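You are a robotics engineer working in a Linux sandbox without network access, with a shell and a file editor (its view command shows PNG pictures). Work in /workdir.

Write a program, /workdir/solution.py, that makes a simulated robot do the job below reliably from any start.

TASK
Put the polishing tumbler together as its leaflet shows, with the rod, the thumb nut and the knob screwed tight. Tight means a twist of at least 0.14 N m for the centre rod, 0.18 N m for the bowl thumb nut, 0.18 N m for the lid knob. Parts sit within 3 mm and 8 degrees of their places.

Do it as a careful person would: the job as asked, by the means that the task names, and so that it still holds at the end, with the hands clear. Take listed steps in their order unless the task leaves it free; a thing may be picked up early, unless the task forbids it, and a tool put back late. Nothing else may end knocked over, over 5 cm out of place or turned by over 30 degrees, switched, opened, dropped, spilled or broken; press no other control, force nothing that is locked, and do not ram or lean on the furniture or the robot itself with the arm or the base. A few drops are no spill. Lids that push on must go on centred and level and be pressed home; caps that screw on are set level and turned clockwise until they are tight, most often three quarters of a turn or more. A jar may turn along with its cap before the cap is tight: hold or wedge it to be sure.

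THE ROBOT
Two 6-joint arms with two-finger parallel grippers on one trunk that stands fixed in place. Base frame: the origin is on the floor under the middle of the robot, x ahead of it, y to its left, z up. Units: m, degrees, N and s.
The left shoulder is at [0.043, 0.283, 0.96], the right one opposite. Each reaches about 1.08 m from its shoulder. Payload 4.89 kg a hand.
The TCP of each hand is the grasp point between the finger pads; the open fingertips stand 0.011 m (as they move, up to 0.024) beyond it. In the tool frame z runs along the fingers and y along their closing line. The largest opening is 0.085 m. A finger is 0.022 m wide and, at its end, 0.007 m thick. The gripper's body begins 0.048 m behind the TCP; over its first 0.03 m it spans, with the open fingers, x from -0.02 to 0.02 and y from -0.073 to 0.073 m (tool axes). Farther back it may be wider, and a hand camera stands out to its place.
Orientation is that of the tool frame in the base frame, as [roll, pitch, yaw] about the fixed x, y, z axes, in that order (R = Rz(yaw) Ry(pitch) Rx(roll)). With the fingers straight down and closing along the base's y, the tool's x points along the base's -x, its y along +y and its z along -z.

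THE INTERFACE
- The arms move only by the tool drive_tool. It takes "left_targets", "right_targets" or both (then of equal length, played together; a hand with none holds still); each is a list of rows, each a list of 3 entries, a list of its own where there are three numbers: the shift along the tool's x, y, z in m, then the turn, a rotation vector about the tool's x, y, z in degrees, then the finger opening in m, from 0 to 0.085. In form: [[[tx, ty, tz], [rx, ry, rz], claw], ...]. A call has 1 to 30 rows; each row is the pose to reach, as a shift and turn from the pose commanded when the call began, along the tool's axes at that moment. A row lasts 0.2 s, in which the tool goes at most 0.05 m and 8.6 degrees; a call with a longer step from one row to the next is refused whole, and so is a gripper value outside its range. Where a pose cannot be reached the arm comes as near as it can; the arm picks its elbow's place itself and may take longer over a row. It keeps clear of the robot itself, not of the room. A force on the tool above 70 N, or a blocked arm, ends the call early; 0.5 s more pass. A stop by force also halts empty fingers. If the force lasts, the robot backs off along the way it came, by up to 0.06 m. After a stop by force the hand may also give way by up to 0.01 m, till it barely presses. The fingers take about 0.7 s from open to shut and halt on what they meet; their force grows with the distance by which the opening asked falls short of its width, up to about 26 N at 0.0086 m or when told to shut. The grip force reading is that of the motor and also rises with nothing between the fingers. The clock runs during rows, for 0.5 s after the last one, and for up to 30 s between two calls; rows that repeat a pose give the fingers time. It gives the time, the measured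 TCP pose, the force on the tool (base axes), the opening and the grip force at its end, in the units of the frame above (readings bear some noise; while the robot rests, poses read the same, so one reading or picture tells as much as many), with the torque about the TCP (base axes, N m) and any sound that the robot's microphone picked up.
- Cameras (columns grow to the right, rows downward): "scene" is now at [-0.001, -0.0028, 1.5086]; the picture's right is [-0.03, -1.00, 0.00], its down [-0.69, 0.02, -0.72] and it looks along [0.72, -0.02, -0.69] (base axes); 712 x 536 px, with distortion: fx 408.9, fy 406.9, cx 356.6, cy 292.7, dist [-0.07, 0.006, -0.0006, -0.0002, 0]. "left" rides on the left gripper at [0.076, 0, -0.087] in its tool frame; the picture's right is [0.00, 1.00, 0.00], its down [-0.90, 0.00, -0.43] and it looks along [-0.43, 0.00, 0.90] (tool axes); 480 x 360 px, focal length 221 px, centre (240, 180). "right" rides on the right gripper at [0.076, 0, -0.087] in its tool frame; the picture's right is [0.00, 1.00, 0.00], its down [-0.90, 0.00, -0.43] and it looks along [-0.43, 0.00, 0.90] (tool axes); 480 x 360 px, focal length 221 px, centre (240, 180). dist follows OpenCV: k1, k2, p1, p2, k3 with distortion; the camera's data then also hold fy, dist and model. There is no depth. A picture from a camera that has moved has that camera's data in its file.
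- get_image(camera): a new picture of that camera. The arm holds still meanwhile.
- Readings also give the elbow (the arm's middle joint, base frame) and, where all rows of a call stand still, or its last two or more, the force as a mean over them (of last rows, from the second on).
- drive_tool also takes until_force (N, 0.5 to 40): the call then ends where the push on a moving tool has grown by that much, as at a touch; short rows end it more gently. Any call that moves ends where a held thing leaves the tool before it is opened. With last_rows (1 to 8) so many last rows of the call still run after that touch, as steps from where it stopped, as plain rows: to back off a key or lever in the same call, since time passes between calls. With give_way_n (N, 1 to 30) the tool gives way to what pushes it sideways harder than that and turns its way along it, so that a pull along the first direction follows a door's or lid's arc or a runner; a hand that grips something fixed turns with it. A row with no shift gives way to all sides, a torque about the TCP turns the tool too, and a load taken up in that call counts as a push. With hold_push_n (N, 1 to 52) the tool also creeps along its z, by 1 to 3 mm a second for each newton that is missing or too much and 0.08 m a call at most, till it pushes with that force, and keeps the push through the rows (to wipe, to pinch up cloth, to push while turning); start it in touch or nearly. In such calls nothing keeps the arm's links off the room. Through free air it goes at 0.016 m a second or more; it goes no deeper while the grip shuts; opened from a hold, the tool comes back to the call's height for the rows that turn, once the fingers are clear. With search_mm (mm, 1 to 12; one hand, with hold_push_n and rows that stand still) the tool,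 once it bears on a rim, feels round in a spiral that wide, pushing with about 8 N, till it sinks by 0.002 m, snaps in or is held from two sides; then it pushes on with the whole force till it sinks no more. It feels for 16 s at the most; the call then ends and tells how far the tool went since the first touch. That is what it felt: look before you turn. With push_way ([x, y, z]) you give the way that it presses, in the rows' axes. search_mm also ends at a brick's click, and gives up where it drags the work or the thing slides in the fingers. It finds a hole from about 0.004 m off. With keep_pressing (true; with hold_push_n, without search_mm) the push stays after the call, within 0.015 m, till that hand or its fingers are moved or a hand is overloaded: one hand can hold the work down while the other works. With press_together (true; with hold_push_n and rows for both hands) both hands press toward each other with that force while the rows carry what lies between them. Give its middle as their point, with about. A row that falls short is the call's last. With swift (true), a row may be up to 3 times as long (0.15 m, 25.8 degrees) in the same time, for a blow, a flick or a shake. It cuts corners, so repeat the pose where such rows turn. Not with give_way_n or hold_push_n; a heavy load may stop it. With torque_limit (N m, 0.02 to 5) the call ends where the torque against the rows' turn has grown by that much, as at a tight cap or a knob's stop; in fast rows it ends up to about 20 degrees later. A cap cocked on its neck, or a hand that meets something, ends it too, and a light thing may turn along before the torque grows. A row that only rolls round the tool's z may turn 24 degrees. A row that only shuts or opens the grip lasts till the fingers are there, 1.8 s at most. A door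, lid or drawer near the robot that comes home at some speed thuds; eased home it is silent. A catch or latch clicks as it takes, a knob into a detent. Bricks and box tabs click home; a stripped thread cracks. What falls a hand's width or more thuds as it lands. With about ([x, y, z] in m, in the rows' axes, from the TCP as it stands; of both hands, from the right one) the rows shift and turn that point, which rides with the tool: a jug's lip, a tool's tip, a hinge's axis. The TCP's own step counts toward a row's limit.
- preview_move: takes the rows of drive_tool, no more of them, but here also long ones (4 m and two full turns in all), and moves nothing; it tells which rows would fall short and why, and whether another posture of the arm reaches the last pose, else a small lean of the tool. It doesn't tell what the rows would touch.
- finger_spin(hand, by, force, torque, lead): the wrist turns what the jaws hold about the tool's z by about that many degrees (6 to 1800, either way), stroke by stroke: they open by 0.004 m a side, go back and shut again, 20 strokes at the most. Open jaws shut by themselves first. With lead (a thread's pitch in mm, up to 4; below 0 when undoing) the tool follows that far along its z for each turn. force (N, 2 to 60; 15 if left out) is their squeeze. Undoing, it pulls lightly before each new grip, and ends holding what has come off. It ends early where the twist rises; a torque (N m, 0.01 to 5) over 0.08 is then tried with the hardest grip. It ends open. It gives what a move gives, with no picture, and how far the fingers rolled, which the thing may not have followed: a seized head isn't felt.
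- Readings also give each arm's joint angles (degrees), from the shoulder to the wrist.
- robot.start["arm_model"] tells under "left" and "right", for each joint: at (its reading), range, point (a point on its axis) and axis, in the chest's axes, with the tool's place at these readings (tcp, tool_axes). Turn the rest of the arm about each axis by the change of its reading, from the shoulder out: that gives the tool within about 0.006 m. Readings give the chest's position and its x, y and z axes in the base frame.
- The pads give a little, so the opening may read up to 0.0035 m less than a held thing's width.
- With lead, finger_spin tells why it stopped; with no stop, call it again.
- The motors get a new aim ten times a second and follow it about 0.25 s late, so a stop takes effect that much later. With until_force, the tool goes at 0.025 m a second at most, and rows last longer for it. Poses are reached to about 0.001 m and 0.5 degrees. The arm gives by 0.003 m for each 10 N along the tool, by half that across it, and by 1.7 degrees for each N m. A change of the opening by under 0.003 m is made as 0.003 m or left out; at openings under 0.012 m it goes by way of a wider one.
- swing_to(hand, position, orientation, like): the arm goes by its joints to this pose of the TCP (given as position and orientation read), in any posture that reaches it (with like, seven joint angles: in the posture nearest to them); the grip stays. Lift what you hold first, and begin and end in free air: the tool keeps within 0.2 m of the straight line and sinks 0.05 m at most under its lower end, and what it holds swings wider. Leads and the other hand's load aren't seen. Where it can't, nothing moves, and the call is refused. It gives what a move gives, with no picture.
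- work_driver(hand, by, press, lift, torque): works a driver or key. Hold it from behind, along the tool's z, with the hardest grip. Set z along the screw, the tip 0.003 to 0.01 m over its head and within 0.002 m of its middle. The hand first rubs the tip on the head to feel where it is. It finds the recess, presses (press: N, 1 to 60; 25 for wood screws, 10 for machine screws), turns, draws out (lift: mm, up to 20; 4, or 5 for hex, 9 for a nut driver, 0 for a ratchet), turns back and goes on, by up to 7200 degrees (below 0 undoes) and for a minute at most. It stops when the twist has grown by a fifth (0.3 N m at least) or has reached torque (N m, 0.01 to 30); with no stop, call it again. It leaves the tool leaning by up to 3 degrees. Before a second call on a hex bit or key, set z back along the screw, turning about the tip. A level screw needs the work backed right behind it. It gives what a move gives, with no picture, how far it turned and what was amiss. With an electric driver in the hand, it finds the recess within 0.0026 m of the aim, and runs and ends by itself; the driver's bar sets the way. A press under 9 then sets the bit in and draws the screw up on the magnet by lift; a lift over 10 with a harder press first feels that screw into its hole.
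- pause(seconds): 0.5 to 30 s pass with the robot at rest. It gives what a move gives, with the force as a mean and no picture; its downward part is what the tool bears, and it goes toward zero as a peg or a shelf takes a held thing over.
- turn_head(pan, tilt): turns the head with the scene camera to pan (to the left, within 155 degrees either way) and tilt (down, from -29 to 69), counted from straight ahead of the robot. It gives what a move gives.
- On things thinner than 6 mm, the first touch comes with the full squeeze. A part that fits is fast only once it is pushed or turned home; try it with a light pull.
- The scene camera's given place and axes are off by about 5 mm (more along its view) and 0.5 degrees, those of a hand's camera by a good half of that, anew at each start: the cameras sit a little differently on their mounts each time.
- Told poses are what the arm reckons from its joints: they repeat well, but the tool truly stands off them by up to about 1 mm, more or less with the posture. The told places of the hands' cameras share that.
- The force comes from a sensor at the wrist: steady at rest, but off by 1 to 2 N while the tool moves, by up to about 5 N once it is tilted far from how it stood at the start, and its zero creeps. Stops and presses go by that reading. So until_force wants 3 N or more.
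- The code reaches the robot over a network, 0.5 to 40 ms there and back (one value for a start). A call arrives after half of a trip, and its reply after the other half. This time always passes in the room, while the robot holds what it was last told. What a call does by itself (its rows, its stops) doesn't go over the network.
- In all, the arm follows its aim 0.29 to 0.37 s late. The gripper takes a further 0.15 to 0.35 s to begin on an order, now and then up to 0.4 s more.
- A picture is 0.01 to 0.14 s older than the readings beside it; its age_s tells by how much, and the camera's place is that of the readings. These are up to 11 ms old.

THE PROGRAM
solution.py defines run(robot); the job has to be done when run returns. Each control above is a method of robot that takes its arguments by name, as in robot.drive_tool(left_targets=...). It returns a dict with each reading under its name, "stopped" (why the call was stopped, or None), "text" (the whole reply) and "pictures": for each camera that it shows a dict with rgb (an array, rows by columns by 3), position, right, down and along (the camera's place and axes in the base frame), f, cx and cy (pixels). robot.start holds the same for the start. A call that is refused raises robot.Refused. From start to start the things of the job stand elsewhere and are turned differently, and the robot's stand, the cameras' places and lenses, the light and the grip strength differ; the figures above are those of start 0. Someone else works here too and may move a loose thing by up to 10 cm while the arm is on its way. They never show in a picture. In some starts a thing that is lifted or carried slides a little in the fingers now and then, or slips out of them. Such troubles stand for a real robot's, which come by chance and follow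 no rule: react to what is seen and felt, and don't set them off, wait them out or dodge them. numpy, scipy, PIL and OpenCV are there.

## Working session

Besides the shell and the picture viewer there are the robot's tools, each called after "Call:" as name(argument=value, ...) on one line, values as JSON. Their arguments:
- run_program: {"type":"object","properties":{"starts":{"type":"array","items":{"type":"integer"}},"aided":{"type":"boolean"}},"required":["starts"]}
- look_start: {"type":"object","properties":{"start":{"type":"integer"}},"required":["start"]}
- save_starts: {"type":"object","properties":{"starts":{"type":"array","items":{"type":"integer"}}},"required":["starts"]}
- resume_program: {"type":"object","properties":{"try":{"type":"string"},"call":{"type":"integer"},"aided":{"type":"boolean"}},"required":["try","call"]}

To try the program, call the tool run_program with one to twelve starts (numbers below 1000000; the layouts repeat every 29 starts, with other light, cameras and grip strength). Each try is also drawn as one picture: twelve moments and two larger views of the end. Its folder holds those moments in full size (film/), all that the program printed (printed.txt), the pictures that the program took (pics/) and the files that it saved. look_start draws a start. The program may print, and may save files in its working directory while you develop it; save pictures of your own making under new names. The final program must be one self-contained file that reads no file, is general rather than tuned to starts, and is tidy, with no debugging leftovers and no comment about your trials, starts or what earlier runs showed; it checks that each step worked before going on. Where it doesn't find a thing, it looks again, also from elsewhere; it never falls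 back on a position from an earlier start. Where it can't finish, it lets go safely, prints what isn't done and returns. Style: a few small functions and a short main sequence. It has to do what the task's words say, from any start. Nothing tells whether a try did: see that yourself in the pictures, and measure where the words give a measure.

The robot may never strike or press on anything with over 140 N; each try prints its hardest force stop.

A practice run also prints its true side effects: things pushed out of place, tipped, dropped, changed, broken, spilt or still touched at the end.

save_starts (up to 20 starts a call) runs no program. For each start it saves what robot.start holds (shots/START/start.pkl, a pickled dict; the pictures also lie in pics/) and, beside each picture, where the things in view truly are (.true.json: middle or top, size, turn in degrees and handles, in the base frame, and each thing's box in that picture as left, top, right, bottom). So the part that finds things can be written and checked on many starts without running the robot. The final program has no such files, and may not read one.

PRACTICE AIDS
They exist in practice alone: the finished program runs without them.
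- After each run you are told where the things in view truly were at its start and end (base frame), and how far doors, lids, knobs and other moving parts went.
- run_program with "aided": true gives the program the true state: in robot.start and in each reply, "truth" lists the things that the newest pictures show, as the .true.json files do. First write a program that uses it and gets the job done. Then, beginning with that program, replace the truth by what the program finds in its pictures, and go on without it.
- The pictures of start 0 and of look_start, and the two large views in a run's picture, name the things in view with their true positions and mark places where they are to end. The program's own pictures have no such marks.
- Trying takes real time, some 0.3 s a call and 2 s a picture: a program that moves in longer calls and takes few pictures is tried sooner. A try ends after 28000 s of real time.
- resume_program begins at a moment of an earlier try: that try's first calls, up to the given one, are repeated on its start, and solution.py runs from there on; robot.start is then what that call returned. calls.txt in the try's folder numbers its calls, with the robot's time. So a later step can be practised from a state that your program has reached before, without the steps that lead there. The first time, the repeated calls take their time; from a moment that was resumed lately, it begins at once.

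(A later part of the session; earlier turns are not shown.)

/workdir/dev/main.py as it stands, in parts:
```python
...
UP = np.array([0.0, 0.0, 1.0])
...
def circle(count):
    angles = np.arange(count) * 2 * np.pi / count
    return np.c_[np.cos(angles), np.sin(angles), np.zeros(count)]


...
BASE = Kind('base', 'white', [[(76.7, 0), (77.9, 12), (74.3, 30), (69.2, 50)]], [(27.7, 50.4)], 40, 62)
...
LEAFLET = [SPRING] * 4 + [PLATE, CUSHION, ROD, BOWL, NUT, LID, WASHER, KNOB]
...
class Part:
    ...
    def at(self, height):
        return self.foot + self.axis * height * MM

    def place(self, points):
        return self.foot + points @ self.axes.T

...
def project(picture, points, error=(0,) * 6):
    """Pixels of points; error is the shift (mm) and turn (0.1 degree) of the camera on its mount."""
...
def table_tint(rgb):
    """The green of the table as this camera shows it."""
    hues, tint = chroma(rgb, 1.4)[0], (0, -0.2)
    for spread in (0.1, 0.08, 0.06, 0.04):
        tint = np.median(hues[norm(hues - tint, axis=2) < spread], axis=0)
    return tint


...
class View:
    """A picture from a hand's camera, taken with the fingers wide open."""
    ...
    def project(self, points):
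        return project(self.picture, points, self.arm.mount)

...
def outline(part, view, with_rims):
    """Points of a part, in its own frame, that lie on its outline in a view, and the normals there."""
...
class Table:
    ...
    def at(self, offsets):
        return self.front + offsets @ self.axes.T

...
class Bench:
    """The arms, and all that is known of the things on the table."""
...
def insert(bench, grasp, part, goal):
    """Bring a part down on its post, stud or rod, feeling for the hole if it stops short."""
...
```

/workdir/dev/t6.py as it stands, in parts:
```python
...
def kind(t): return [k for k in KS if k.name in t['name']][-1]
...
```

View /workdir/runs/010_start0/film.png

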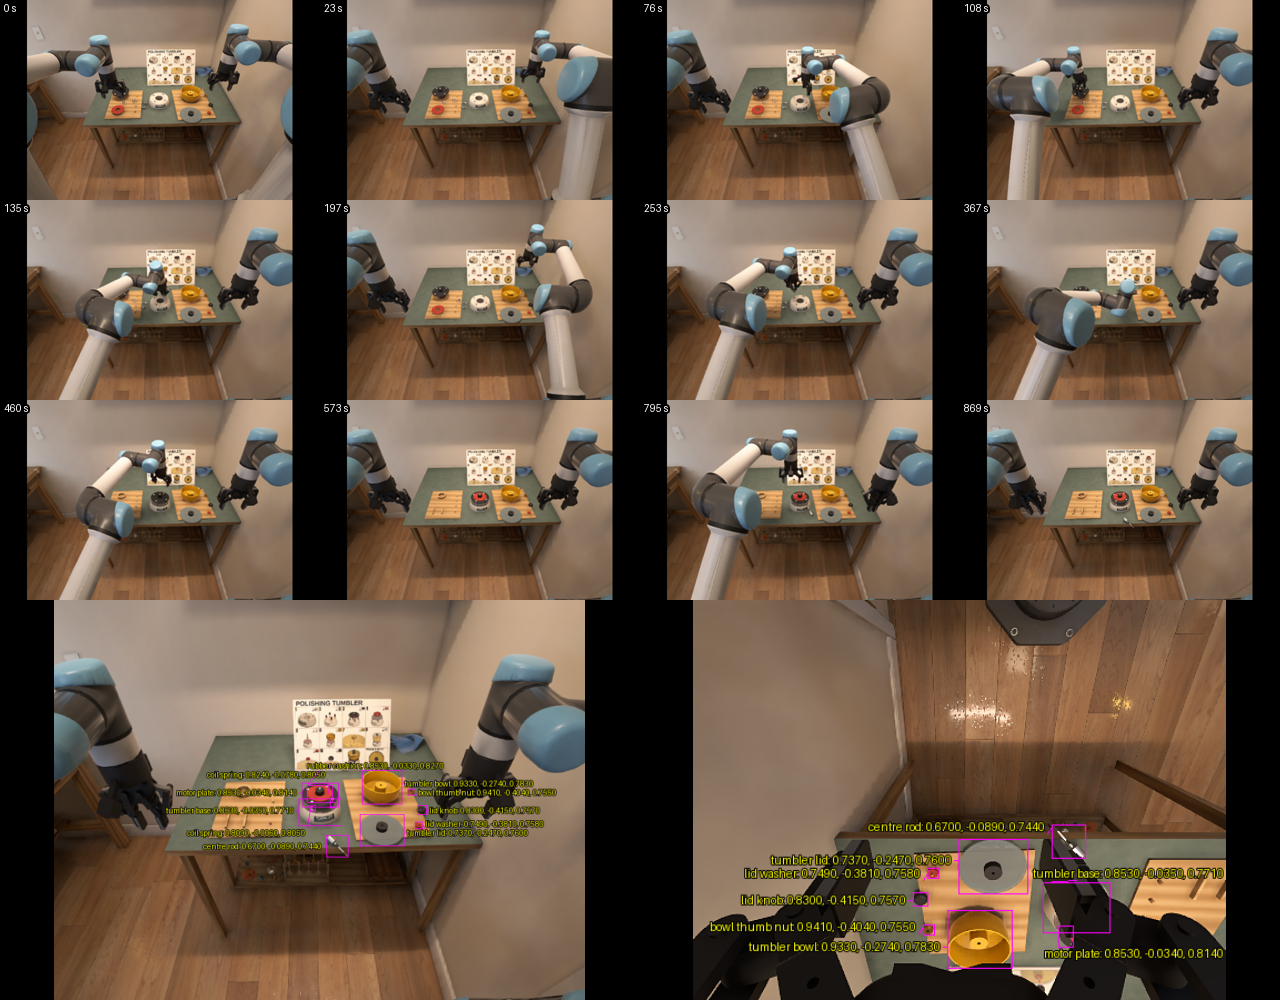

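```bash
cd /workdir && cut -c1-230 runs/010_start0/printed.txt | grep -v '^ *$' | grep -v survey | head -n 80 | grep -v ': touch'
```

```text
[  52 #25] gauge right base at [884.4 -28.5   0. ] tilt 0 hd 0 turn -36.8 sc 0.00 | ERR [ 0.4 -0.5  0. ] tilt 0 turn 53 mount [ 1.7  0.1 -2.4 -0.2 -0.4 -0.7]
[  63 #29]       r drive_tool ['until_force'] [839.2 -42.9  62.6] F [11.6, 3.7, 2.4] w 11.6 
[  80 #38] gauge right base at [852.5 -36.3   0. ] tilt 0 hd 0 turn -33.2 sc 0.00 | ERR [ 0.5 -0.3  0. ] tilt 0 turn 56 mount [ 1.7  0.1 -2.4 -0.2 -0.4 -0.7]
[  98 #45] gauge left base at [851.9 -37.2   0. ] tilt 0 hd 0 turn -33.5 sc 0.00 | ERR [-0.1 -1.2  0. ] tilt 0 turn 56 mount [-2.9  0.1  3.4 -4.  -1.  -0.7]
[ 112 #51] inspect left spring at [874.1 239.   10.7] tilt 0 hd 0 turn 0.0 sc 0.64 | ERR [-0.9 -1.   2.7] tilt 0 turn 59
[ 112 #51]   pick tool tilt 20 roll -19 width 18 cost 45
[ 119 #55]   gripped w 18.0
[ 125 #59]   in hand spring at [895.5 -66.5  72.7] tilt 0 hd 103 turn 41.3 sc 0.64 | ERR [-1.5 -0.4  2.7] tilt 1 turn 11 tool tilt 20 yaw -33 w 18.0
[ 128 #60]   lowered [-0.1  0.4  2.7]
[ 134 #61]       l drive_tool ['hold_push_n', 'search_mm', 'push_way'] [887.8 -62.3  92.6] F [-1.2, 2.0, 1.2] w 18.0 the left tool went since the first touch: [-0.0015, -0.0008, -0.0003] | stopped in row 5 (left hand): it sank and
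[ 135 #62]   inserted [-1.1 -0.4  1.9]
[ 142 #66]   FELT spring 0.2
[ 142 #67]   seat spring at [895.3 -65.9  50. ] tilt 0 hd 0 turn -33.5 sc 0.00 | ERR [-0.7 -0.9  0. ] tilt 0 turn 10
[ 160 #76] inspect left spring at [891.2 164.5  11.7] tilt 0 hd 0 turn 0.0 sc 0.55 | ERR [-0.8 -0.5  3.7] tilt 0 turn 0
[ 160 #76]   pick tool tilt 10 roll -24 width 18 cost 32
[ 167 #80]   gripped w 16.8
[ 170 #82]       l drive_tool [] [881.   60.8 149. ] F [-0.3, 0.4, -0.1] w 0.0 heard: thud | stopped in row 4 (left hand): the held thing left the tool
spring: stopped in row 4 (left hand): the held thing left the tool; the commanded pose is now the measured one
[ 226 #109] gauge left base at [851.9 -37.1   0. ] tilt 0 hd 0 turn -33.5 sc 0.00 | ERR [-0.1 -1.1  0. ] tilt 0 turn 56 mount [-2.9  0.1  3.4 -4.  -1.  -0.7]
[ 239 #115] inspect left spring at [889.2 122.4  10.4] tilt 0 hd 0 turn 0.0 sc 0.62 | ERR [ 0.2 -1.6  2.4] tilt 0 turn 73
[ 239 #115]   pick tool tilt 10 roll -74 width 18 cost 36
[ 248 #119]   gripped w 16.8
[ 254 #123]   in hand spring at [881.1   6.5  89.5] tilt 0 hd -108 turn 11.6 sc 0.62 | ERR [ 0.1 -1.6  2.5] tilt 1 turn 6 tool tilt 10 yaw -19 w 16.8
[ 259 #124]   lowered [ 0.2 -0.1  2.5]
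[ 276 #125]       l drive_tool ['hold_push_n', 'search_mm', 'push_way'] [878.9   8.9  91.3] F [-0.6, -0.6, 6.0] w 16.8 the left tool went since the first touch: [0.0006, 0.0018, -0.0006]
[ 277 #126]   inserted [1.  1.8 2. ]
[ 284 #130]   FELT spring 0.3
[ 284 #131]   seat spring at [880.6   6.2  50. ] tilt 0 hd 0 turn -33.5 sc 0.00 | ERR [-0.4 -3.8  0. ] tilt 0 turn 5
[ 300 #139] inspect left spring at [878.5  62.8   9.8] tilt 86 hd 91 turn 0.0 sc 0.74 | ERR [-0.7 -1.2  2.8] tilt 90 turn 46
[ 300 #139]   pick tool tilt 41 roll -94 width 18 cost 79
[ 310 #143]   gripped w 16.4
[ 318 #147]   in hand spring at [808.5  -7.6  89.8] tilt 0 hd -147 turn 12.1 sc 0.74 | ERR [-2.6 -1.7 -0.2] tilt 180 turn 80 tool tilt 45 yaw 12 w 16.4
[ 322 #148]   lowered [ 0.5  0.  11.6]
[ 326 #149]       l drive_tool ['hold_push_n', 'search_mm', 'push_way'] [789.7 -11.1  82.2] F [1.6, 0.2, 0.7] w 16.4 the left tool went since the first touch: [-0.0024, 0.0008, -0.0119] | stopped in row 5 (left hand): it sank and 
[ 327 #150]   inserted [-2.2  0.8 -0.1]
[ 335 #154]   FELT spring 0.4
[ 335 #155]   seat spring at [808.6  -8.4  50. ] tilt 0 hd 0 turn -33.5 sc 0.00 | ERR [-0.4 -2.4  0. ] tilt 180 turn 80
[ 350 #163] inspect left spring at [825.9  69.1  11. ] tilt 88 hd 90 turn 0.0 sc 0.64 | ERR [-1.  -0.9  3.4] tilt 90 turn 44
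[ 350 #163]   pick tool tilt 43 roll -92 width 18 cost 80
[ 360 #167]   gripped w 16.4
[ 368 #171]   in hand spring at [823.2 -80.1  89.5] tilt 0 hd -29 turn 86.1 sc 0.64 | ERR [-2.7 -1.2  0.5] tilt 178 turn 18 tool tilt 45 yaw -4 w 16.4
[ 372 #172]   lowered [ 0.5 -0.3 12.7]
[ 376 #173]       l drive_tool ['hold_push_n', 'search_mm', 'push_way'] [803.9 -78.8  83.5] F [0.5, 0.1, 1.0] w 16.4 the left tool went since the first touch: [-0.0024, 0.0011, -0.0119] | stopped in row 5 (left hand): it sank and 
[ 378 #174]   inserted [-2.3  0.7  0.7]
[ 386 #178]   FELT spring 0.3
[ 386 #179]   seat spring at [823.2 -80.5  50. ] tilt 0 hd 0 turn -33.5 sc 0.00 | ERR [-0.8 -1.5  0. ] tilt 180 turn 17
[ 402 #187] gauge left base at [852.2 -35.7   0. ] tilt 0 hd 0 turn -33.5 sc 0.00 | ERR [-0.8 -0.7  0. ] tilt 0 turn 57 mount [-2.9  0.1  3.4 -4.  -1.  -0.7]
[ 415 #193] inspect left motor plate at [965.1 268.5   6.6] tilt 0 hd 0 turn 45.0 sc 0.96 | ERR [ 0.1 -1.5 -0.9] tilt 0 turn 45
[ 415 #193]   pick tool tilt 10 roll -1 width 32 cost 75
[ 423 #197]   gripped w 32.0
[ 428 #201]   in hand motor plate at [851.9 -35.9  89.6] tilt 0 hd -33 turn 56.4 sc 0.96 | ERR [-0.9 -1.  -1.9] tilt 0 turn 56 tool tilt 10 yaw 12 w 32.0
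[ 436 #203]   lowered [ 0.5  0.4 -1.6]
[ 436 #203]   inserted [ 0.5  0.4 -1.6]
[ 444 #207]   FELT motor plate 0.5
[ 444 #208]   seat motor plate at [852.2 -35.7  30. ] tilt 0 hd 0 turn -33.5 sc 0.00 | ERR [-0.8 -1.7 -0.5] tilt 0 turn 56
[ 460 #216] gauge left motor plate at [852.5 -35.7  30. ] tilt 0 hd 0 turn -33.5 sc 0.00 | ERR [-0.5 -1.7  0.5] tilt 0 turn 56 mount [-2.9  0.1  3.4 -4.  -1.  -0.7]
[ 475 #223] inspect left cushion at [795.1 269.   19.3] tilt 0 hd 0 turn 0.0 sc 0.98 | ERR [ 0.1 -1.  -0.7] tilt 0 turn 45
[ 475 #223]   pick tool tilt 0 roll 1 width 30 cost 8
[ 482 #227]   gripped w 29.2
[ 487 #231]   in hand cushion at [852.6 -35.4 129.4] tilt 0 hd 87 turn 86.7 sc 0.98 | ERR [-0.4 -1.4 -1.6] tilt 0 turn 42 tool tilt 0 yaw -4 w 28.8
[ 490 #232]   lowered [ 0.2 -0.7 -0.1]
[ 490 #232]   inserted [ 0.2 -0.7 -0.1]
[ 502 #237]   FELT cushion 0.6
[ 502 #238]   seat cushion at [852.5 -35.7  85. ] tilt 0 hd 0 turn -33.5 sc 0.00 | ERR [-0.5 -2.7  0. ] tilt 0 turn 41
centre rod: no hand gets at the centre rod
```

```bash
cd /workdir && cut -c1-330 runs/010_start3/printed.txt | grep -v '^ *$' | grep -v survey | grep -v ': touch' | grep -v -e inserted -e gripped
```

```text
[  51 #25] gauge right base at [870.6 -14.8   0. ] tilt 0 hd 0 turn 41.5 sc 0.00 | ERR [0.6 0.2 0. ] tilt 0 turn 41 mount [ 1.7  0.6  3.  -1.5  0.4  0.2]
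[  62 #29]       r drive_tool ['until_force'] [832.1 -27.7  62. ] F [11.2, 2.8, 2.7] w 11.6 
[  79 #38] gauge right base at [847.1 -21.9   0. ] tilt 0 hd 0 turn 40.5 sc 0.00 | ERR [0.1 0.1 0. ] tilt 0 turn 40 mount [ 1.7  0.6  3.  -1.5  0.4  0.2]
[  93 #44] inspect right spring at [787.1 125.1  11.7] tilt 0 hd 0 turn 0.0 sc 0.65 | ERR [-0.9  1.1  3.7] tilt 0 turn 52
[  93 #44]   pick tool tilt 10 roll 29 width 18 cost 33
[ 105 #52]   in hand spring at [886.7  12.2  72.9] tilt 0 hd 161 turn 25.7 sc 0.65 | ERR [-1.4 -0.8  3.9] tilt 1 turn 78 tool tilt 10 yaw 25 w 18.2
[ 108 #53]   lowered [-0.2 -0.4  3.5]
[ 114 #54]       r drive_tool ['hold_push_n', 'search_mm', 'push_way'] [883.    8.5  93.1] F [-1.3, 0.6, 1.0] w 17.5 the right tool went since the first touch: [-0.0004, -0.0017, -0.0004] | stopped in row 5 (right hand): it sank and bears again, or is held from two sides
[ 122 #59]   FELT spring 0.1
[ 122 #60]   seat spring at [886.6  11.9  50. ] tilt 0 hd 0 turn 40.5 sc 0.00 | ERR [-0.4  0.9  0. ] tilt 0 turn 84
[ 139 #68] inspect right spring at [733.3 107.5  12. ] tilt 0 hd 0 turn 0.0 sc 0.57 | ERR [-0.7  0.5  4. ] tilt 0 turn 12
[ 139 #68]   pick tool tilt 0 roll -46 width 18 cost 30
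[ 151 #76]   in hand spring at [813.2  18.7  90.1] tilt 0 hd -65 turn 40.6 sc 0.57 | ERR [1.2 0.7 4.1] tilt 1 turn 49 tool tilt 0 yaw 25 w 16.8
[ 156 #77]   lowered [ 0.3 -0.3  3.9]
[ 173 #78]       r drive_tool ['hold_push_n', 'search_mm', 'push_way'] [812.1  18.6  91.2] F [3.8, -4.3, 4.9] w 16.5 the right tool went since the first touch: [-0.0015, 0.001, -0.0002]
[ 181 #83]   FELT spring 0.2
[ 181 #84]   seat spring at [813.3  17.6  50. ] tilt 0 hd 0 turn 40.5 sc 0.00 | ERR [ 1.3 -0.4  0. ] tilt 0 turn 48
[ 198 #92] inspect right spring at [741.2 143.1  11.8] tilt 0 hd 0 turn 0.0 sc 0.65 | ERR [-0.8  0.1  3.8] tilt 0 turn 51
[ 198 #92]   pick tool tilt 0 roll 1 width 18 cost 24
[ 210 #100]   in hand spring at [807.2 -54.9  89.5] tilt 0 hd 60 turn 70.8 sc 0.65 | ERR [-0.8  0.1  3.5] tilt 1 turn 33 tool tilt 0 yaw 10 w 16.5
[ 214 #101]   lowered [-0.2  0.8 15.4]
[ 218 #102]       r drive_tool ['hold_push_n', 'search_mm', 'push_way'] [806.9 -56.5  92. ] F [-0.6, -0.3, 1.5] w 16.5 the right tool went since the first touch: [-0.0008, -0.0013, -0.0121] | stopped in row 5 (right hand): it sank and bears again, or is held from two sides
[ 226 #107]   FELT spring 0.1
[ 226 #108]   seat spring at [807.5 -55.7  50. ] tilt 0 hd 0 turn 40.5 sc 0.00 | ERR [0.5 0.3 0. ] tilt 0 turn 33
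[ 245 #116] gauge left base at [846.5 -22.4   0. ] tilt 0 hd 0 turn 40.5 sc 0.00 | ERR [ 0.5 -0.4  0. ] tilt 0 turn 41 mount [ 1.2  1.6 -1.4 -0.2  0.2 -0.7]
[ 262 #125] inspect left spring at [910.6 130.3   8.9] tilt 0 hd 0 turn 0.0 sc 0.68 | ERR [0.6 0.3 0.9] tilt 0 turn 11
[ 262 #125]   pick tool tilt 10 roll 5 width 18 cost 31
[ 274 #133]   in hand spring at [880.9 -62.   89.9] tilt 0 hd 12 turn 85.4 sc 0.68 | ERR [-0.1 -0.   0.9] tilt 0 turn 5 tool tilt 10 yaw -19 w 16.8
[ 279 #134]   lowered [-0.3 -0.2  0.9]
[ 286 #138]   FELT spring 0.5
[ 286 #139]   seat spring at [880.3 -61.9  50. ] tilt 0 hd 0 turn 40.5 sc 0.00 | ERR [0.3 0.1 0. ] tilt 0 turn 5
[ 302 #147] gauge left base at [846.4 -22.4   0. ] tilt 0 hd 0 turn 40.5 sc 0.00 | ERR [ 0.4 -0.4  0. ] tilt 0 turn 41 mount [ 1.2  1.6 -1.4 -0.2  0.2 -0.7]
[ 316 #153] inspect left motor plate at [913.4 285.7   7.3] tilt 0 hd 0 turn 51.0 sc 0.97 | ERR [ 0.4 -0.3 -0.2] tilt 0 turn 51
[ 316 #153]   pick tool tilt 10 roll -0 width 32 cost 75
[ 329 #161]   in hand motor plate at [847.1 -22.2  89.8] tilt 0 hd 170 turn 40.6 sc 0.97 | ERR [-0.2 -0.1 -0.7] tilt 0 turn 40 tool tilt 10 yaw -11 w 31.7
[ 337 #163]   lowered [ 0.2 -0.5 -0.8]
[ 344 #167]   FELT motor plate 0.8
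[ 344 #168]   seat motor plate at [846.4 -22.4  30. ] tilt 0 hd 0 turn 40.5 sc 0.00 | ERR [ 0.4  0.6 -0.5] tilt 0 turn 41
[ 361 #176] gauge left motor plate at [846.7 -22.7  30. ] tilt 0 hd 0 turn 40.5 sc 0.00 | ERR [0.7 0.3 0.5] tilt 0 turn 41 mount [ 1.2  1.6 -1.4 -0.2  0.2 -0.7]
[ 376 #183] inspect left cushion at [744.2 268.7  19.6] tilt 0 hd 0 turn 0.0 sc 0.97 | ERR [ 0.2 -0.3 -0.4] tilt 0 turn 51
[ 376 #183]   pick tool tilt 0 roll 1 width 30 cost 8
[ 388 #191]   in hand cushion at [847.1 -22.8 129.2] tilt 0 hd 116 turn 70.5 sc 0.97 | ERR [ 1.1 -1.8  0.2] tilt 0 turn 31 tool tilt 0 yaw -19 w 28.7
[ 390 #192]   lowered [0.3 0.  0.2]
[ 404 #197]   FELT cushion 0.8
[ 404 #198]   seat cushion at [846.7 -22.7  85. ] tilt 0 hd 0 turn 40.5 sc 0.00 | ERR [-0.3  1.3  0. ] tilt 0 turn 29
[ 427 #208] inspect right centre rod at [1072.2 -378.4   14.2] tilt 91 hd -152 turn 0.0 sc 0.58 | ERR [0.1 0.4 1.6] tilt 90 turn 63
[ 427 #208]   pick tool tilt 47 roll 160 width 6 cost 197
centre rod: the fingers met something on their way to the centre rod
[ 492 #240] inspect right centre rod at [1072.2 -378.9   13.8] tilt 90 hd -152 turn 0.0 sc 0.56 | ERR [-0.1  0.2  1.8] tilt 90 turn 63
[ 492 #240]   pick tool tilt 36 roll 5 width 6 cost 182
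[ 508 #249]   in hand centre rod at [664.8 -94.1  19.2] tilt 0 hd -80 turn 48.7 sc 0.56 | ERR [ 0.8 -1.4 -1.3] tilt 2 turn 68 tool tilt 54 yaw -42 w 5.6
[ 511 #250]   lowered [ 0.1  0.3 -1.1]
[ 534 #260] gauge right motor plate at [846.6 -22.7  30. ] tilt 0 hd 0 turn 40.5 sc 0.00 | ERR [0.6 0.3 0.5] tilt 0 turn 41 mount [ 1.7  0.6  3.  -1.5  0.4  0.2]
centre rod: the centre rod is not where it was
[ 593 #291] gauge right motor plate at [846.7 -22.6  30. ] tilt 0 hd 0 turn 40.5 sc 0.00 | ERR [0.7 0.4 0.5] tilt 0 turn 41 mount [ 1.7  0.6  3.  -1.5  0.4  0.2]
centre rod: the centre rod is not where it was
[ 652 #322] gauge right motor plate at [846.7 -22.7  30. ] tilt 0 hd 0 turn 40.5 sc 0.00 | ERR [0.7 0.3 0.5] tilt 0 turn 41 mount [ 1.7  0.6  3.  -1.5  0.4  0.2]
centre rod: the centre rod is not where it was
[ 712 #353] gauge right motor plate at [846.8 -22.7  30. ] tilt 0 hd 0 turn 40.5 sc 0.00 | ERR [0.8 0.3 0.5] tilt 0 turn 41 mount [ 1.7  0.6  3.  -1.5  0.4  0.2]
[ 726 #360] inspect right centre rod at [664.6 -92.5   1.3] tilt 0 hd 0 turn 0.0 sc 0.35 | ERR [-0.4  0.5  1.8] tilt 0 turn 68
[ 726 #360]   pick tool tilt 0 roll 2 width 25 cost 28
[ 742 #368]   in hand centre rod at [847.3 -22.1 129.6] tilt 0 hd -110 turn 10.3 sc 0.35 | ERR [ 0.3 -0.2  1.1] tilt 0 turn 79 tool tilt 0 yaw 25 w 24.8
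[ 744 #369]   lowered [ 0.5 -0.5  1. ]
[ 814 #372]       r finger_spin ['hand', 'by', 'force', 'torque', 'lead'] [847.1 -22.3 154.1] F [-0.3, 0.0, 0.4] w 38.0 fingers rolled: 1060.0 | strokes: 7
[ 877 #373]       r finger_spin ['hand', 'by', 'force', 'torque', 'lead'] [845.9 -21.9 151.6] F [-0.6, -0.3, 0.1] w 38.0 fingers rolled: 900.0 | strokes: 6
[ 913 #374]       r finger_spin ['hand', 'by', 'force', 'torque', 'lead'] [845.5 -22.1 151.4] F [-0.7, 0.6, 0.4] w 38.0 fingers rolled: 187.0 | strokes: 4 | stopped: the twist at the wrist rose to the torque asked for
[ 919 #377]   FELT centre rod -0.5
[ 919 #378]   seat centre rod at [846.8 -22.7 107. ] tilt 0 hd 0 turn 40.5 sc 0.00 | ERR [ 0.8 -0.7 -0.5] tilt 0 turn 88
[ 937 #387] inspect right bowl at [ 925.4 -229.8    8. ] tilt 0 hd 0 turn 0.0 sc 0.90 | ERR [0.4 0.2 0. ] tilt 0 turn 45
[ 937 #387]   pick tool tilt 10 roll 4 width 44 cost 57
[ 950 #395]   in hand bowl at [847.  -22.7 205.8] tilt 0 hd -155 turn 25.3 sc 0.90 | ERR [-0.1  0.2 -0.2] tilt 0 turn 70 tool tilt 10 yaw 26 w 43.9
[ 964 #397]   lowered [-0.1 -0.1  0.1]
[ 970 #401]   FELT bowl 0.3
[ 970 #402]   seat bowl at [846.8 -22.7  89. ] tilt 0 hd 0 turn 40.5 sc 0.00 | ERR [0.8 0.3 0. ] tilt 0 turn 70
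[ 989 #411] inspect right thumb nut at [ 801.8 -419.5    5.1] tilt 31 hd -90 turn 0.0 sc 0.82 | ERR [ 0.8 -0.1  0.1] tilt 34 turn 81
[ 989 #411]   pick tool tilt 5 roll -99 width 28 cost 21
[1008 #419]   in hand thumb nut at [725.2 -95.5  20.3] tilt 0 hd 95 turn 15.0 sc 0.82 | ERR [ 0.2 -0.5  0.3] tilt 3 turn 10 tool tilt 36 yaw -75 w 28.1
[1011 #420]   lowered [ 0.3 -0.2  0.4]
[1034 #431] inspect right thumb nut at [725.6 -94.6   1.8] tilt 0 hd 0 turn 195.0 sc 0.86 | ERR [0.6 0.4 1.8] tilt 0 turn 10
[1034 #431]   pick tool tilt 10 roll 1 width 28 cost 20
[1047 #439]   in hand thumb nut at [846.8 -23.4 206. ] tilt 0 hd 143 turn 25.7 sc 0.86 | ERR [ 0.8 -0.3  2. ] tilt 0 turn 21 tool tilt 10 yaw 26 w 28.1
[1054 #440]   lowered [0.2 0.5 1.9]
[1123 #443]       r finger_spin ['hand', 'by', 'force', 'torque', 'lead'] [846.2 -21.5 172.4] F [-0.5, -0.4, 0.8] w 41.9 fingers rolled: 1060.0 | strokes: 7
[1188 #444]       r finger_spin ['hand', 'by', 'force', 'torque', 'lead'] [846.7 -21.6 169.7] F [-0.9, -0.7, 0.9] w 41.9 fingers rolled: 900.0 | strokes: 6
[1226 #445]       r finger_spin ['hand', 'by', 'force', 'torque', 'lead'] [846.2 -22.3 169.2] F [-0.5, -0.1, 1.0] w 41.9 fingers rolled: 278.0 | strokes: 4 | stopped: the twist at the wrist rose to the torque asked for
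[1232 #448]   FELT thumb nut 0.1
[1232 #449]   seat thumb nut at [846.8 -22.7 141. ] tilt 0 hd 0 turn 40.5 sc 0.00 | ERR [ 0.8 -0.7  0. ] tilt 0 turn 15
[1252 #458] inspect right lid at [ 745.3 -229.8    8. ] tilt 0 hd 0 turn 0.0 sc 0.92 | ERR [0.3 0.2 0.5] tilt 0 turn 45
[1252 #458]   pick tool tilt 10 roll 5 width 39 cost 29
[1266 #466]   in hand lid at [847.  -22.8 206.8] tilt 0 hd -19 turn 25.3 sc 0.92 | ERR [0.1 0.2 0.3] tilt 0 turn 70 tool tilt 10 yaw 25 w 39.9
[1272 #467]   lowered [ 0.3 -0.1 -0. ]
[1279 #471]   FELT lid 0.1
[1279 #472]   seat lid at [846.8 -22.7 153. ] tilt 0 hd 0 turn 40.5 sc 0.00 | ERR [-0.2  0.3  0.5] tilt 0 turn 70
[1296 #481] inspect right washer at [ 705.2 -374.8   15.8] tilt 0 hd 0 turn 0.0 sc 0.93 | ERR [0.2 0.2 0.3] tilt 0 turn 45
[1296 #481]   pick tool tilt 0 roll -8 width 26 cost 11
[1309 #489]   in hand washer at [846.7 -23.  205.5] tilt 0 hd -8 turn 25.7 sc 0.93 | ERR [-0.3 -0.   0. ] tilt 0 turn 71 tool tilt 0 yaw 26 w 26.1
[1313 #490]   lowered [-0.3 -0.6  0.1]
[1320 #494]   FELT washer -0.0
[1320 #495]   seat washer at [846.8 -22.7 178. ] tilt 0 hd 0 turn 40.5 sc 0.00 | ERR [0.8 0.3 0.5] tilt 0 turn 71
[1338 #504] inspect right knob at [ 764.2 -358.8    8.6] tilt 0 hd 0 turn 0.0 sc 0.82 | ERR [0.2 0.2 1.1] tilt 0 turn 88
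[1338 #504]   pick tool tilt 10 roll -6 width 34 cost 21
[1352 #512]   in hand knob at [847.1 -22.8 206.5] tilt 1 hd -53 turn 25.8 sc 0.82 | ERR [0.1 0.1 1. ] tilt 0 turn 24 tool tilt 10 yaw 26 w 34.0
[1355 #513]   lowered [-0.1  0.2  0.7]
[1426 #516]       r finger_spin ['hand', 'by', 'force', 'torque', 'lead'] [846.3 -21.7 211.4] F [-0.4, -0.8, 0.4] w 50.8 fingers rolled: 1060.0 | strokes: 7
[1453 #517]       r finger_spin ['hand', 'by', 'force', 'torque', 'lead'] [846.2 -22.4 211.6] F [-0.9, -0.5, 1.0] w 50.8 fingers rolled: 134.0 | strokes: 3 | stopped: the twist at the wrist rose to the torque asked for
[1460 #520]   FELT knob -0.0
[1460 #521]   seat knob at [846.8 -22.7 183. ] tilt 0 hd 0 turn 40.5 sc 0.00 | ERR [ 0.8 -0.7  0.5] tilt 0 turn 83
SUM t=1465 real=2399 ring 0.1; ring 0.2; ring 0.1; ring 0.5; late 0.8; hion 0.8;  rod -0.5; bowl 0.3;  nut 0.1; lid 0.1; sher -0.0; knob -0.0
```

```bash
cd /workdir && for s in 2 8; do cut -c1-250 runs/010_start$s/printed.txt | grep -v '^ *$' | grep -v survey | grep -v ': touch' | grep -v -e inserted -e gripped -e FELT -e '  seat' -e gauge -e 'pick tool' | grep -v -e 'inspect.* \(bowl\|lid\|washer\|cushion\|motor\)' -e 'hand \(bowl\|lid\|washer\|cushion\|motor\)' | sed -e "s/\['hand.*'lead'\]//" -e "s/\['hold_push_n.*'push_way'\]/search/" ; done; ls runs/010_start8; sed -n '1,3p;370,380p' runs/010_start8/calls.txt | cut -c1-300
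```

```text
[  65 #30] inspect right spring at [ 661.3 -407.6   11.5] tilt 0 hd 0 turn 0.0 sc 0.73 | ERR [-0.7  1.4  3.5] tilt 0 turn 13
[  77 #38]   in hand spring at [ 601.8 -521.2   72.1] tilt 0 hd -156 turn 84.0 sc 0.73 | ERR [-0.3  0.8  3.1] tilt 0 turn 4 tool tilt 0 yaw -21 w 16.7
[  80 #39]   lowered [-0.1 -0.1  3.4]
[  86 #40]       r drive_tool search [ 601.2 -521.7   91.7] F [0.5, 0.4, 0.5] w 16.7 the right tool went since the first touch: [-0.0012, 0.0002, 0.0] | stopped in row 5 (right hand): it sank and bears again, or is h
[ 112 #56] inspect right spring at [ 744.1 -464.1   11.7] tilt 0 hd 0 turn 0.0 sc 0.61 | ERR [0.1 0.9 3.7] tilt 0 turn 86
[ 124 #64]   in hand spring at [ 542.1 -478.3   89.6] tilt 0 hd 111 turn 69.3 sc 0.61 | ERR [0.1 0.7 3.6] tilt 1 turn 63 tool tilt 0 yaw -6 w 16.7
[ 129 #65]   lowered [0.2 0.1 3.3]
[ 134 #66]       r drive_tool search [ 541.5 -478.3   91.8] F [1.5, -0.3, -0.1] w 16.7 the right tool went since the first touch: [-0.0013, 0.0, 0.0] | stopped in row 5 (right hand): it sank and bears again, or is he
[ 159 #80] inspect right spring at [ 606.1 -353.6   11.2] tilt 0 hd 0 turn 0.0 sc 0.65 | ERR [-0.9  1.4  3.2] tilt 0 turn 9
[ 172 #88]   in hand spring at [ 499.3 -538.5   89.8] tilt 0 hd 55 turn 69.5 sc 0.65 | ERR [-0.6  0.5  2.8] tilt 0 turn 78 tool tilt 0 yaw -35 w 16.7
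[ 176 #89]   lowered [-0.   0.3 12.3]
[ 181 #90]       r drive_tool search [ 497.4 -538.7   91.8] F [0.8, 0.7, -0.4] w 16.7 the right tool went since the first touch: [-0.0017, -0.0005, 0.0] | stopped in row 5 (right hand): it sank and bears again, or is
[ 208 #105] inspect right spring at [ 538.9 -345.    12.6] tilt 94 hd 38 turn 0.0 sc 0.70 | ERR [0.6 1.3 3.5] tilt 90 turn 84
[ 228 #113]   in hand spring at [ 558.6 -581.1  120.3] tilt 180 hd 53 turn 78.0 sc 0.70 | ERR [-3.4  1.  -0.7] tilt 4 turn 50 tool tilt 45 yaw -17 w 16.7
[ 232 #114]   lowered [ 0.2 -0.1 11.2]
[ 236 #115]       r drive_tool search [ 540.6 -575.6   82.1] F [3.5, 1.4, 1.4] w 16.4 the right tool went since the first touch: [-0.0024, 0.0005, -0.0108] | stopped in row 5 (right hand): it sank and bears again, or
[ 285 #140]       r drive_tool [] [ 841.8 -386.7  193.7] F [0.8, -0.2, 0.0] w 0.0 stopped in row 5 (right hand): the held thing left the tool
motor plate: stopped in row 5 (right hand): the held thing left the tool; the commanded pose is now the measured one
[ 368 #181]   lowered [ 0.4  0.6 -1.4]
[ 422 #210]   lowered [-0.6  0.   0. ]
[ 452 #225] inspect right centre rod at [ 490.5 -829.6   21.3] tilt 89 hd -139 turn 0.0 sc 0.44 | ERR [1.1 1.  1.7] tilt 90 turn 64
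[ 471 #233]   in hand centre rod at [ 431.  -494.6   19.3] tilt 0 hd 165 turn 12.0 sc 0.44 | ERR [-0.1  2.4 -1.2] tilt 1 turn 52 tool tilt 54 yaw -259 w 24.8
[ 474 #234]   lowered [-0.2 -0.9 -1.5]
[ 493 #245] inspect right centre rod at [ 431.8 -497.2    2.1] tilt 0 hd 0 turn 60.0 sc 0.39 | ERR [-0.2 -0.2  2.6] tilt 0 turn 52
[ 509 #253]   in hand centre rod at [ 551.1 -530.2  129.2] tilt 0 hd 69 turn 69.3 sc 0.39 | ERR [ 0.1 -0.2  2.7] tilt 0 turn 61 tool tilt 0 yaw -21 w 24.8
[ 511 #254]   lowered [0.1 0.7 2. ]
[ 582 #257]       r finger_spin  [ 550.6 -529.6  154. ] F [0.0, 0.5, -0.3] w 37.5 fingers rolled: 1060.0 | strokes: 7
[ 647 #258]       r finger_spin  [ 551.1 -529.6  151.8] F [0.2, 0.4, -0.3] w 37.5 fingers rolled: 900.0 | strokes: 6
[ 683 #259]       r finger_spin  [ 550.5 -529.6  151.1] F [-0.2, 0.1, -0.2] w 38.1 fingers rolled: 187.0 | strokes: 4 | stopped: the twist at the wrist rose to the torque asked for
[ 736 #283]   lowered [ 0.   0.4 -0.2]
[ 760 #297] inspect right thumb nut at [ 308.1 -822.     8.2] tilt 0 hd 0 turn 0.0 sc 0.77 | ERR [0.1 0.  0.2] tilt 0 turn 50
[ 774 #305]   in hand thumb nut at [ 551.1 -529.9  206.5] tilt 0 hd 96 turn 54.5 sc 0.77 | ERR [0.1 0.1 0.5] tilt 0 turn 15 tool tilt 0 yaw -21 w 27.6
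[ 781 #306]   lowered [-0.5 -0.7  0.5]
[ 852 #309]       r finger_spin  [ 551.  -529.3  171.2] F [-0.4, 0.1, 0.0] w 41.5 fingers rolled: 1060.0 | strokes: 7
[ 918 #310]       r finger_spin  [ 550.3 -528.5  168.7] F [0.3, 0.4, -0.5] w 41.5 fingers rolled: 900.0 | strokes: 6
[ 957 #311]       r finger_spin  [ 550.2 -529.4  168.7] F [0.6, 0.4, -0.4] w 41.5 fingers rolled: 278.0 | strokes: 4 | stopped: the twist at the wrist rose to the torque asked for
[1002 #334]   lowered [ 0.  -0.1 -0.2]
[1045 #357]   lowered [-0.2 -0.2  0.1]
[1069 #371] inspect right knob at [ 287.7 -719.4    8.1] tilt 0 hd 0 turn 0.0 sc 0.80 | ERR [0.7 0.6 0.6] tilt 0 turn 86
[1082 #379]   in hand knob at [ 550.9 -529.3  206.5] tilt 0 hd 69 turn 54.1 sc 0.80 | ERR [-0.1  0.7 -0. ] tilt 0 turn 51 tool tilt 0 yaw -21 w 34.1
[1085 #380]   lowered [ 0.1 -0.3  9.2]
[1103 #381]       r drive_tool search [ 549.7 -528.7  213.2] F [0.2, 0.5, 4.3] w 34.1 the right tool went since the first touch: [-0.0009, 0.001, -0.0001]
[1176 #385]       r finger_spin  [ 550.3 -528.4  211.6] F [0.2, 0.7, -0.3] w 50.5 fingers rolled: 1060.0 | strokes: 7
[1202 #386]       r finger_spin  [ 550.3 -528.6  211.7] F [0.3, 0.2, -0.3] w 50.5 fingers rolled: 128.0 | strokes: 3 | stopped: the twist at the wrist rose to the torque asked for
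SUM t=1212 real=2133 ring 0.1; ring -0.1; ring 0.1; ring 0.0; late -0.1; hion 0.4;  rod -0.8; bowl 0.1;  nut -0.1; lid -0.5; sher -0.3; knob -0.3
[  67 #31] inspect right spring at [759.6  42.2   2.6] tilt 0 hd 0 turn 0.0 sc 0.69 | ERR [-0.4  0.2  2.6] tilt 0 turn 11
[  79 #39]   in hand spring at [ 895.1 -117.3   72.2] tilt 0 hd -144 turn 84.3 sc 0.69 | ERR [0.1 0.6 2.2] tilt 0 turn 5 tool tilt 0 yaw 10 w 18.0
[  82 #40]   lowered [-0.2 -0.1  2.2]
[ 107 #54] inspect right spring at [803.2 135.6   9.6] tilt 0 hd 0 turn 0.0 sc 0.60 | ERR [0.2 0.6 1.6] tilt 0 turn 79
[ 119 #62]   in hand spring at [882.3 -45.   89.6] tilt 0 hd -53 turn 84.4 sc 0.60 | ERR [ 0.3 -0.   1.6] tilt 0 turn 73 tool tilt 10 yaw 24 w 18.0
[ 124 #63]   lowered [0.1 0.3 1.5]
[ 165 #82] inspect left spring at [846.2  42.8   9.1] tilt 89 hd 98 turn 0.0 sc 0.57 | ERR [-1.8 -1.3  1.3] tilt 90 turn 55
[ 183 #90]   in hand spring at [809.7 -58.   90.4] tilt 0 hd -127 turn 2.1 sc 0.57 | ERR [-1.3 -0.  -0.6] tilt 179 turn 71 tool tilt 54 yaw 2 w 16.8
[ 187 #91]   lowered [ 0.1 -0.2  8.7]
[ 206 #92]       l drive_tool search [788.3 -58.1  77.7] F [4.3, -5.4, 8.2] w 16.4 the left tool went since the first touch: [-0.0018, 0.0007, -0.0005]
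[ 231 #107] inspect left spring at [706.6  31.9   8.9] tilt 91 hd 95 turn 0.0 sc 0.52 | ERR [-0.7 -0.1  0.6] tilt 90 turn 49
[ 248 #115]   in hand spring at [ 821.5 -130.7  119.6] tilt 180 hd 93 turn 0.3 sc 0.52 | ERR [-1.5 -0.6 -1.4] tilt 2 turn 68 tool tilt 45 yaw 1 w 16.8
[ 254 #116]   lowered [ 0.  -0.4 -0.7]
[ 315 #145]   lowered [-0.4  0.  -0.5]
[ 374 #175]   lowered [ 0.4  0.4 -0. ]
[ 404 #190] inspect right centre rod at [ 990.2 -380.7   13.3] tilt 89 hd -64 turn 0.0 sc 0.57 | ERR [-0.2  0.3  2.2] tilt 90 turn 72
[ 422 #198]   in hand centre rod at [ 635.7 -144.5   32.5] tilt 90 hd -155 turn 88.6 sc 0.57 | ERR [0.5 0.4 1.5] tilt 91 turn 72 tool tilt 3 yaw 25 w 24.8
[ 425 #199]   lowered [-0.1 -0.3  1. ]
[ 449 #210] inspect left centre rod at [ 634.3 -146.9   13.6] tilt 89 hd -155 turn 255.0 sc 0.40 | ERR [-0.1  0.3  1. ] tilt 90 turn 71
[ 469 #218]   in hand centre rod at [ 614.7 -145.    20.3] tilt 0 hd 22 turn 41.3 sc 0.40 | ERR [-2.2  1.  -0.2] tilt 1 turn 48 tool tilt 36 yaw -36 w 24.8
[ 472 #219]   lowered [ 0.3 -0.3 -0.5]
[ 496 #230] inspect right centre rod at [ 617.3 -146.6    1.2] tilt 0 hd 0 turn 15.0 sc 0.38 | ERR [ 0.3 -0.6  1.7] tilt 0 turn 48
[ 512 #238]   in hand centre rod at [851.3 -88.1 128.8] tilt 0 hd -126 turn 9.4 sc 0.38 | ERR [-0.8 -0.3  1.3] tilt 0 turn 43 tool tilt 0 yaw 10 w 24.8
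[ 514 #239]   lowered [ 0.2 -0.4  5.4]
[ 523 #240]       r drive_tool search [851.  -89.5 158.5] F [1.7, 0.8, -1.0] w 24.8 the right tool went since the first touch: [-0.0012, -0.0014, -0.0041] | stopped in row 5 (right hand): it sank and bears again, or 
[ 595 #244]       r finger_spin  [851.3 -87.5 154.4] F [0.8, 0.2, 0.1] w 38.0 fingers rolled: 1050.0 | strokes: 7
[ 662 #245]       r finger_spin  [852.2 -87.2 151. ] F [0.1, 0.1, -0.1] w 38.0 fingers rolled: 900.0 | strokes: 6
[ 699 #246]       r finger_spin  [852.4 -87.6 150.5] F [0.5, -0.5, 0.3] w 38.0 fingers rolled: 205.0 | strokes: 4 | stopped: the twist at the wrist rose to the torque asked for
[ 750 #269]   lowered [ 0.2 -0.5 -0.4]
[ 775 #283] inspect right thumb nut at [ 714.4 -384.3    8.1] tilt 0 hd 0 turn 0.0 sc 0.74 | ERR [ 0.4 -0.3  0.1] tilt 0 turn 46
[ 789 #291]   in hand thumb nut at [850.8 -87.8 206.8] tilt 0 hd 144 turn 84.6 sc 0.74 | ERR [ 0.8  0.3 -0.2] tilt 0 turn 40 tool tilt 0 yaw 9 w 27.6
[ 797 #293]   lowered [ 0.2 -0.3  0.4]
[ 868 #296]       r finger_spin  [851.3 -88.2 172.3] F [0.7, -0.4, -0.6] w 41.6 fingers rolled: 1050.0 | strokes: 7
[ 933 #297]       r finger_spin  [852.5 -88.7 168.4] F [0.4, 0.0, -0.4] w 41.6 fingers rolled: 900.0 | strokes: 6
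[ 973 #298]       r finger_spin  [853.3 -88.4 167.8] F [0.5, 0.3, 0.3] w 42.0 fingers rolled: 269.0 | strokes: 4 | stopped: the twist at the wrist rose to the torque asked for
[1018 #320]   lowered [ 0.4 -0.1 -0. ]
[1059 #343]   lowered [ 0.4  0.5 -0. ]
[1084 #357] inspect right knob at [ 763.4 -430.2    8.7] tilt 0 hd 0 turn 0.0 sc 0.81 | ERR [ 0.4 -0.2  1.2] tilt 0 turn 21
[1098 #365]   in hand knob at [851.5 -87.4 205.7] tilt 0 hd -54 turn 24.6 sc 0.81 | ERR [ 0.5 -0.5  1.2] tilt 0 turn 46 tool tilt 0 yaw 10 w 33.6
[1101 #366]   lowered [0.4 0.2 0.9]
[1173 #369]       r finger_spin  [852.1 -87.8 211. ] F [0.8, -0.2, 0.1] w 50.4 fingers rolled: 1050.0 | strokes: 7
[1201 #370]       r finger_spin  [852.1 -87.8 211.4] F [0.1, -0.3, 0.0] w 50.4 fingers rolled: 127.0 | strokes: 3 | stopped: the twist at the wrist rose to the torque asked for
SUM t=1212 real=2104 ring 0.4; ring 0.6; ring -0.4; ring -1.1; late -0.2; hion 0.9;  rod -0.3; bowl 0.3;  nut 0.4; lid 0.1; sher 0.2; knob 0.4
calls.txt
film
film.png
log.pkl
pics
printed.txt
solution.py
1 3.5 s drive_tool
2 4.9 s drive_tool
3 7.6 s drive_tool
370 1200.8 s finger_spin
371 1201.8 s drive_tool
372 1203.6 s drive_tool
373 1206.7 s drive_tool
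374 1206.7 s get_image
375 1207.8 s drive_tool
376 1211.5 s drive_tool
```

View /workdir/runs/010_start8/film.png

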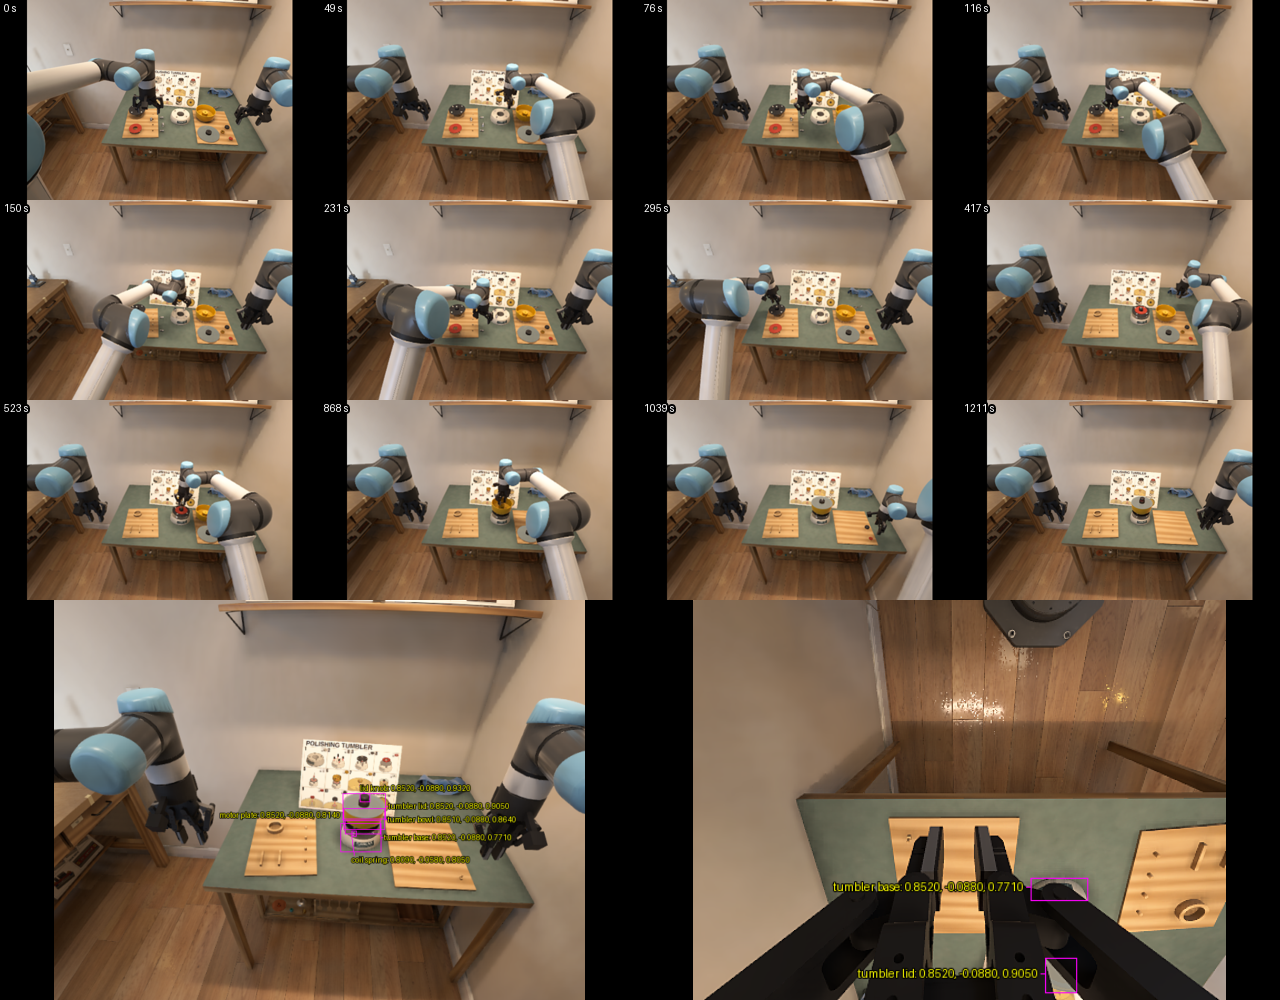

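```bash
cd /workdir && cat > dev/logs.py <<'EOF'
import sys,pickle,glob; sys.path.insert(0,'/workdir/dev')
import main
from main import *
from PIL import Image
np.set_printoptions(suppress=True,linewidth=220,precision=1)
TN={'base': 'tumbler base', 'spring': 'coil spring', 'motor plate': 'motor plate', 'cushion': 'rubber cushion', 'centre rod': 'centre rod', 'bowl': 'tumbler bowl', 'thumb nut': 'bowl thumb nut', 'lid': 'tumbler lid', 'washer': 'lid washer', 'knob': 'lid knob'}
KN={k.name:k for k in LEAFLET+[BASE]}
def groups(run):
    """yield (what, n, bench, views, truth)"""
    L=pickle.load(open(f'/workdir/runs/{run}/log.pkl','rb'))
    class R: start=L['start']
    b=Bench(R); G=[]
    for p in L['pics']:
        if not G or G[-1][0] is not p['tag']: G.append((p['tag'],[]))
        G[-1][1].append(p)
    for tag,P in G:
        def load(tag=tag,P=P):
            A={a.side:a for a in b.arms}
            if tag[1]:
                S=pickle.loads(tag[1]); b.done=S['done']
                b.base=S['base'] and Part(BASE,S['base'][0],UP,S['base'][1])
                b.loose=[Part(KN[n],f,a,t) for n,f,a,t in S['loose']]
                for k,a in A.items(): a.mount,a.tint=S['mount'][k],S['tint'][k]
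            V=[]
            for p in P:
                p=dict(p,rgb=cv2.imdecode(p['png'],1)); a=A[p['side']]
                if a.tint is None: a.tint=table_tint(p['rgb'])
                V.append(View(p,a))
            return b,V
        name=None
        if tag[0].startswith('inspect'): name=pickle.loads(tag[1])['loose'][int(tag[0].split()[1])][0]
        T={}
        for p in P:
            for t in p['truth'] or []: T[(t['name'],*np.round(t['centre'],2))]=t
        yield tag[0],name,P[-1]['n'],load,list(T.values())
def crop(v,c,r=60,size=300,parts=(),m=None):
    u=v.project(c); s=size/(2*r)
    M=np.array([[s,0,-(u[0]-r)*s],[0,s,-(u[1]-r)*s]])
    src=v.picture['rgb'] if m is None else np.dstack([((v.maps[m]+1)*127)]*2+[(v.maps[m]*v.clear+1)*127]).astype(np.uint8)
    im=cv2.warpAffine(src,M,(size,size),flags=cv2.INTER_CUBIC)
    for p in parts:
        for q in v.project(p.place(outline(p,v,True)[0])): cv2.circle(im,tuple(((q-u+r)*s).round().astype(int).tolist()),1,(0,255,255) if m is None else (255,0,0),-1)
    return im
def save(rows):
    w=max(sum(i.shape[1] for i in r) for r in rows)
    Image.fromarray(np.vstack([np.pad(np.hstack(r),((0,0),(0,w-sum(i.shape[1] for i in r)),(0,0))) for r in rows])).save('/workdir/pics/m.png')
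if __name__=='__main__':
    rows=[]
    for a in sys.argv[1:]:
        run,n=a.split(':')[:2]; r=int((a.split(':')+[60])[2])
        for what,name,k,load,T in groups(run):
            if name and k>=int(n):
                b,V=load(); p=b.loose[int(what.split()[1])]
                c=p.at(p.kind.height/2)
                rows.append([crop(v,c,r,260) for v in V[:3]]+[crop(v,c,r,260,m=p.kind.colour,parts=[p]) for v in V[:3]]); break
    save(rows)
EOF
grep -A3 'roll 160' runs/010_start3/printed.txt | cut -c1-200; python3 dev/logs.py 010_start0:381 010_start0:415 010_start0:355 010_start3:360 010_start3:44:30
```

```text
[ 427 #208]   pick tool tilt 47 roll 160 width 6 cost 197
[ 440 #212]       r drive_tool ['until_force'] [ 996.  -406.    36.3] F [-1.5, 0.1, 2.7] w 37.0 stopped in row 10 (right hand): touch
centre rod: the fingers met something on their way to the centre rod
[ 472 #233]   survey base at [846.4 -22.3   0. ] tilt 0 hd 0 turn 40.5 sc 0.00
```

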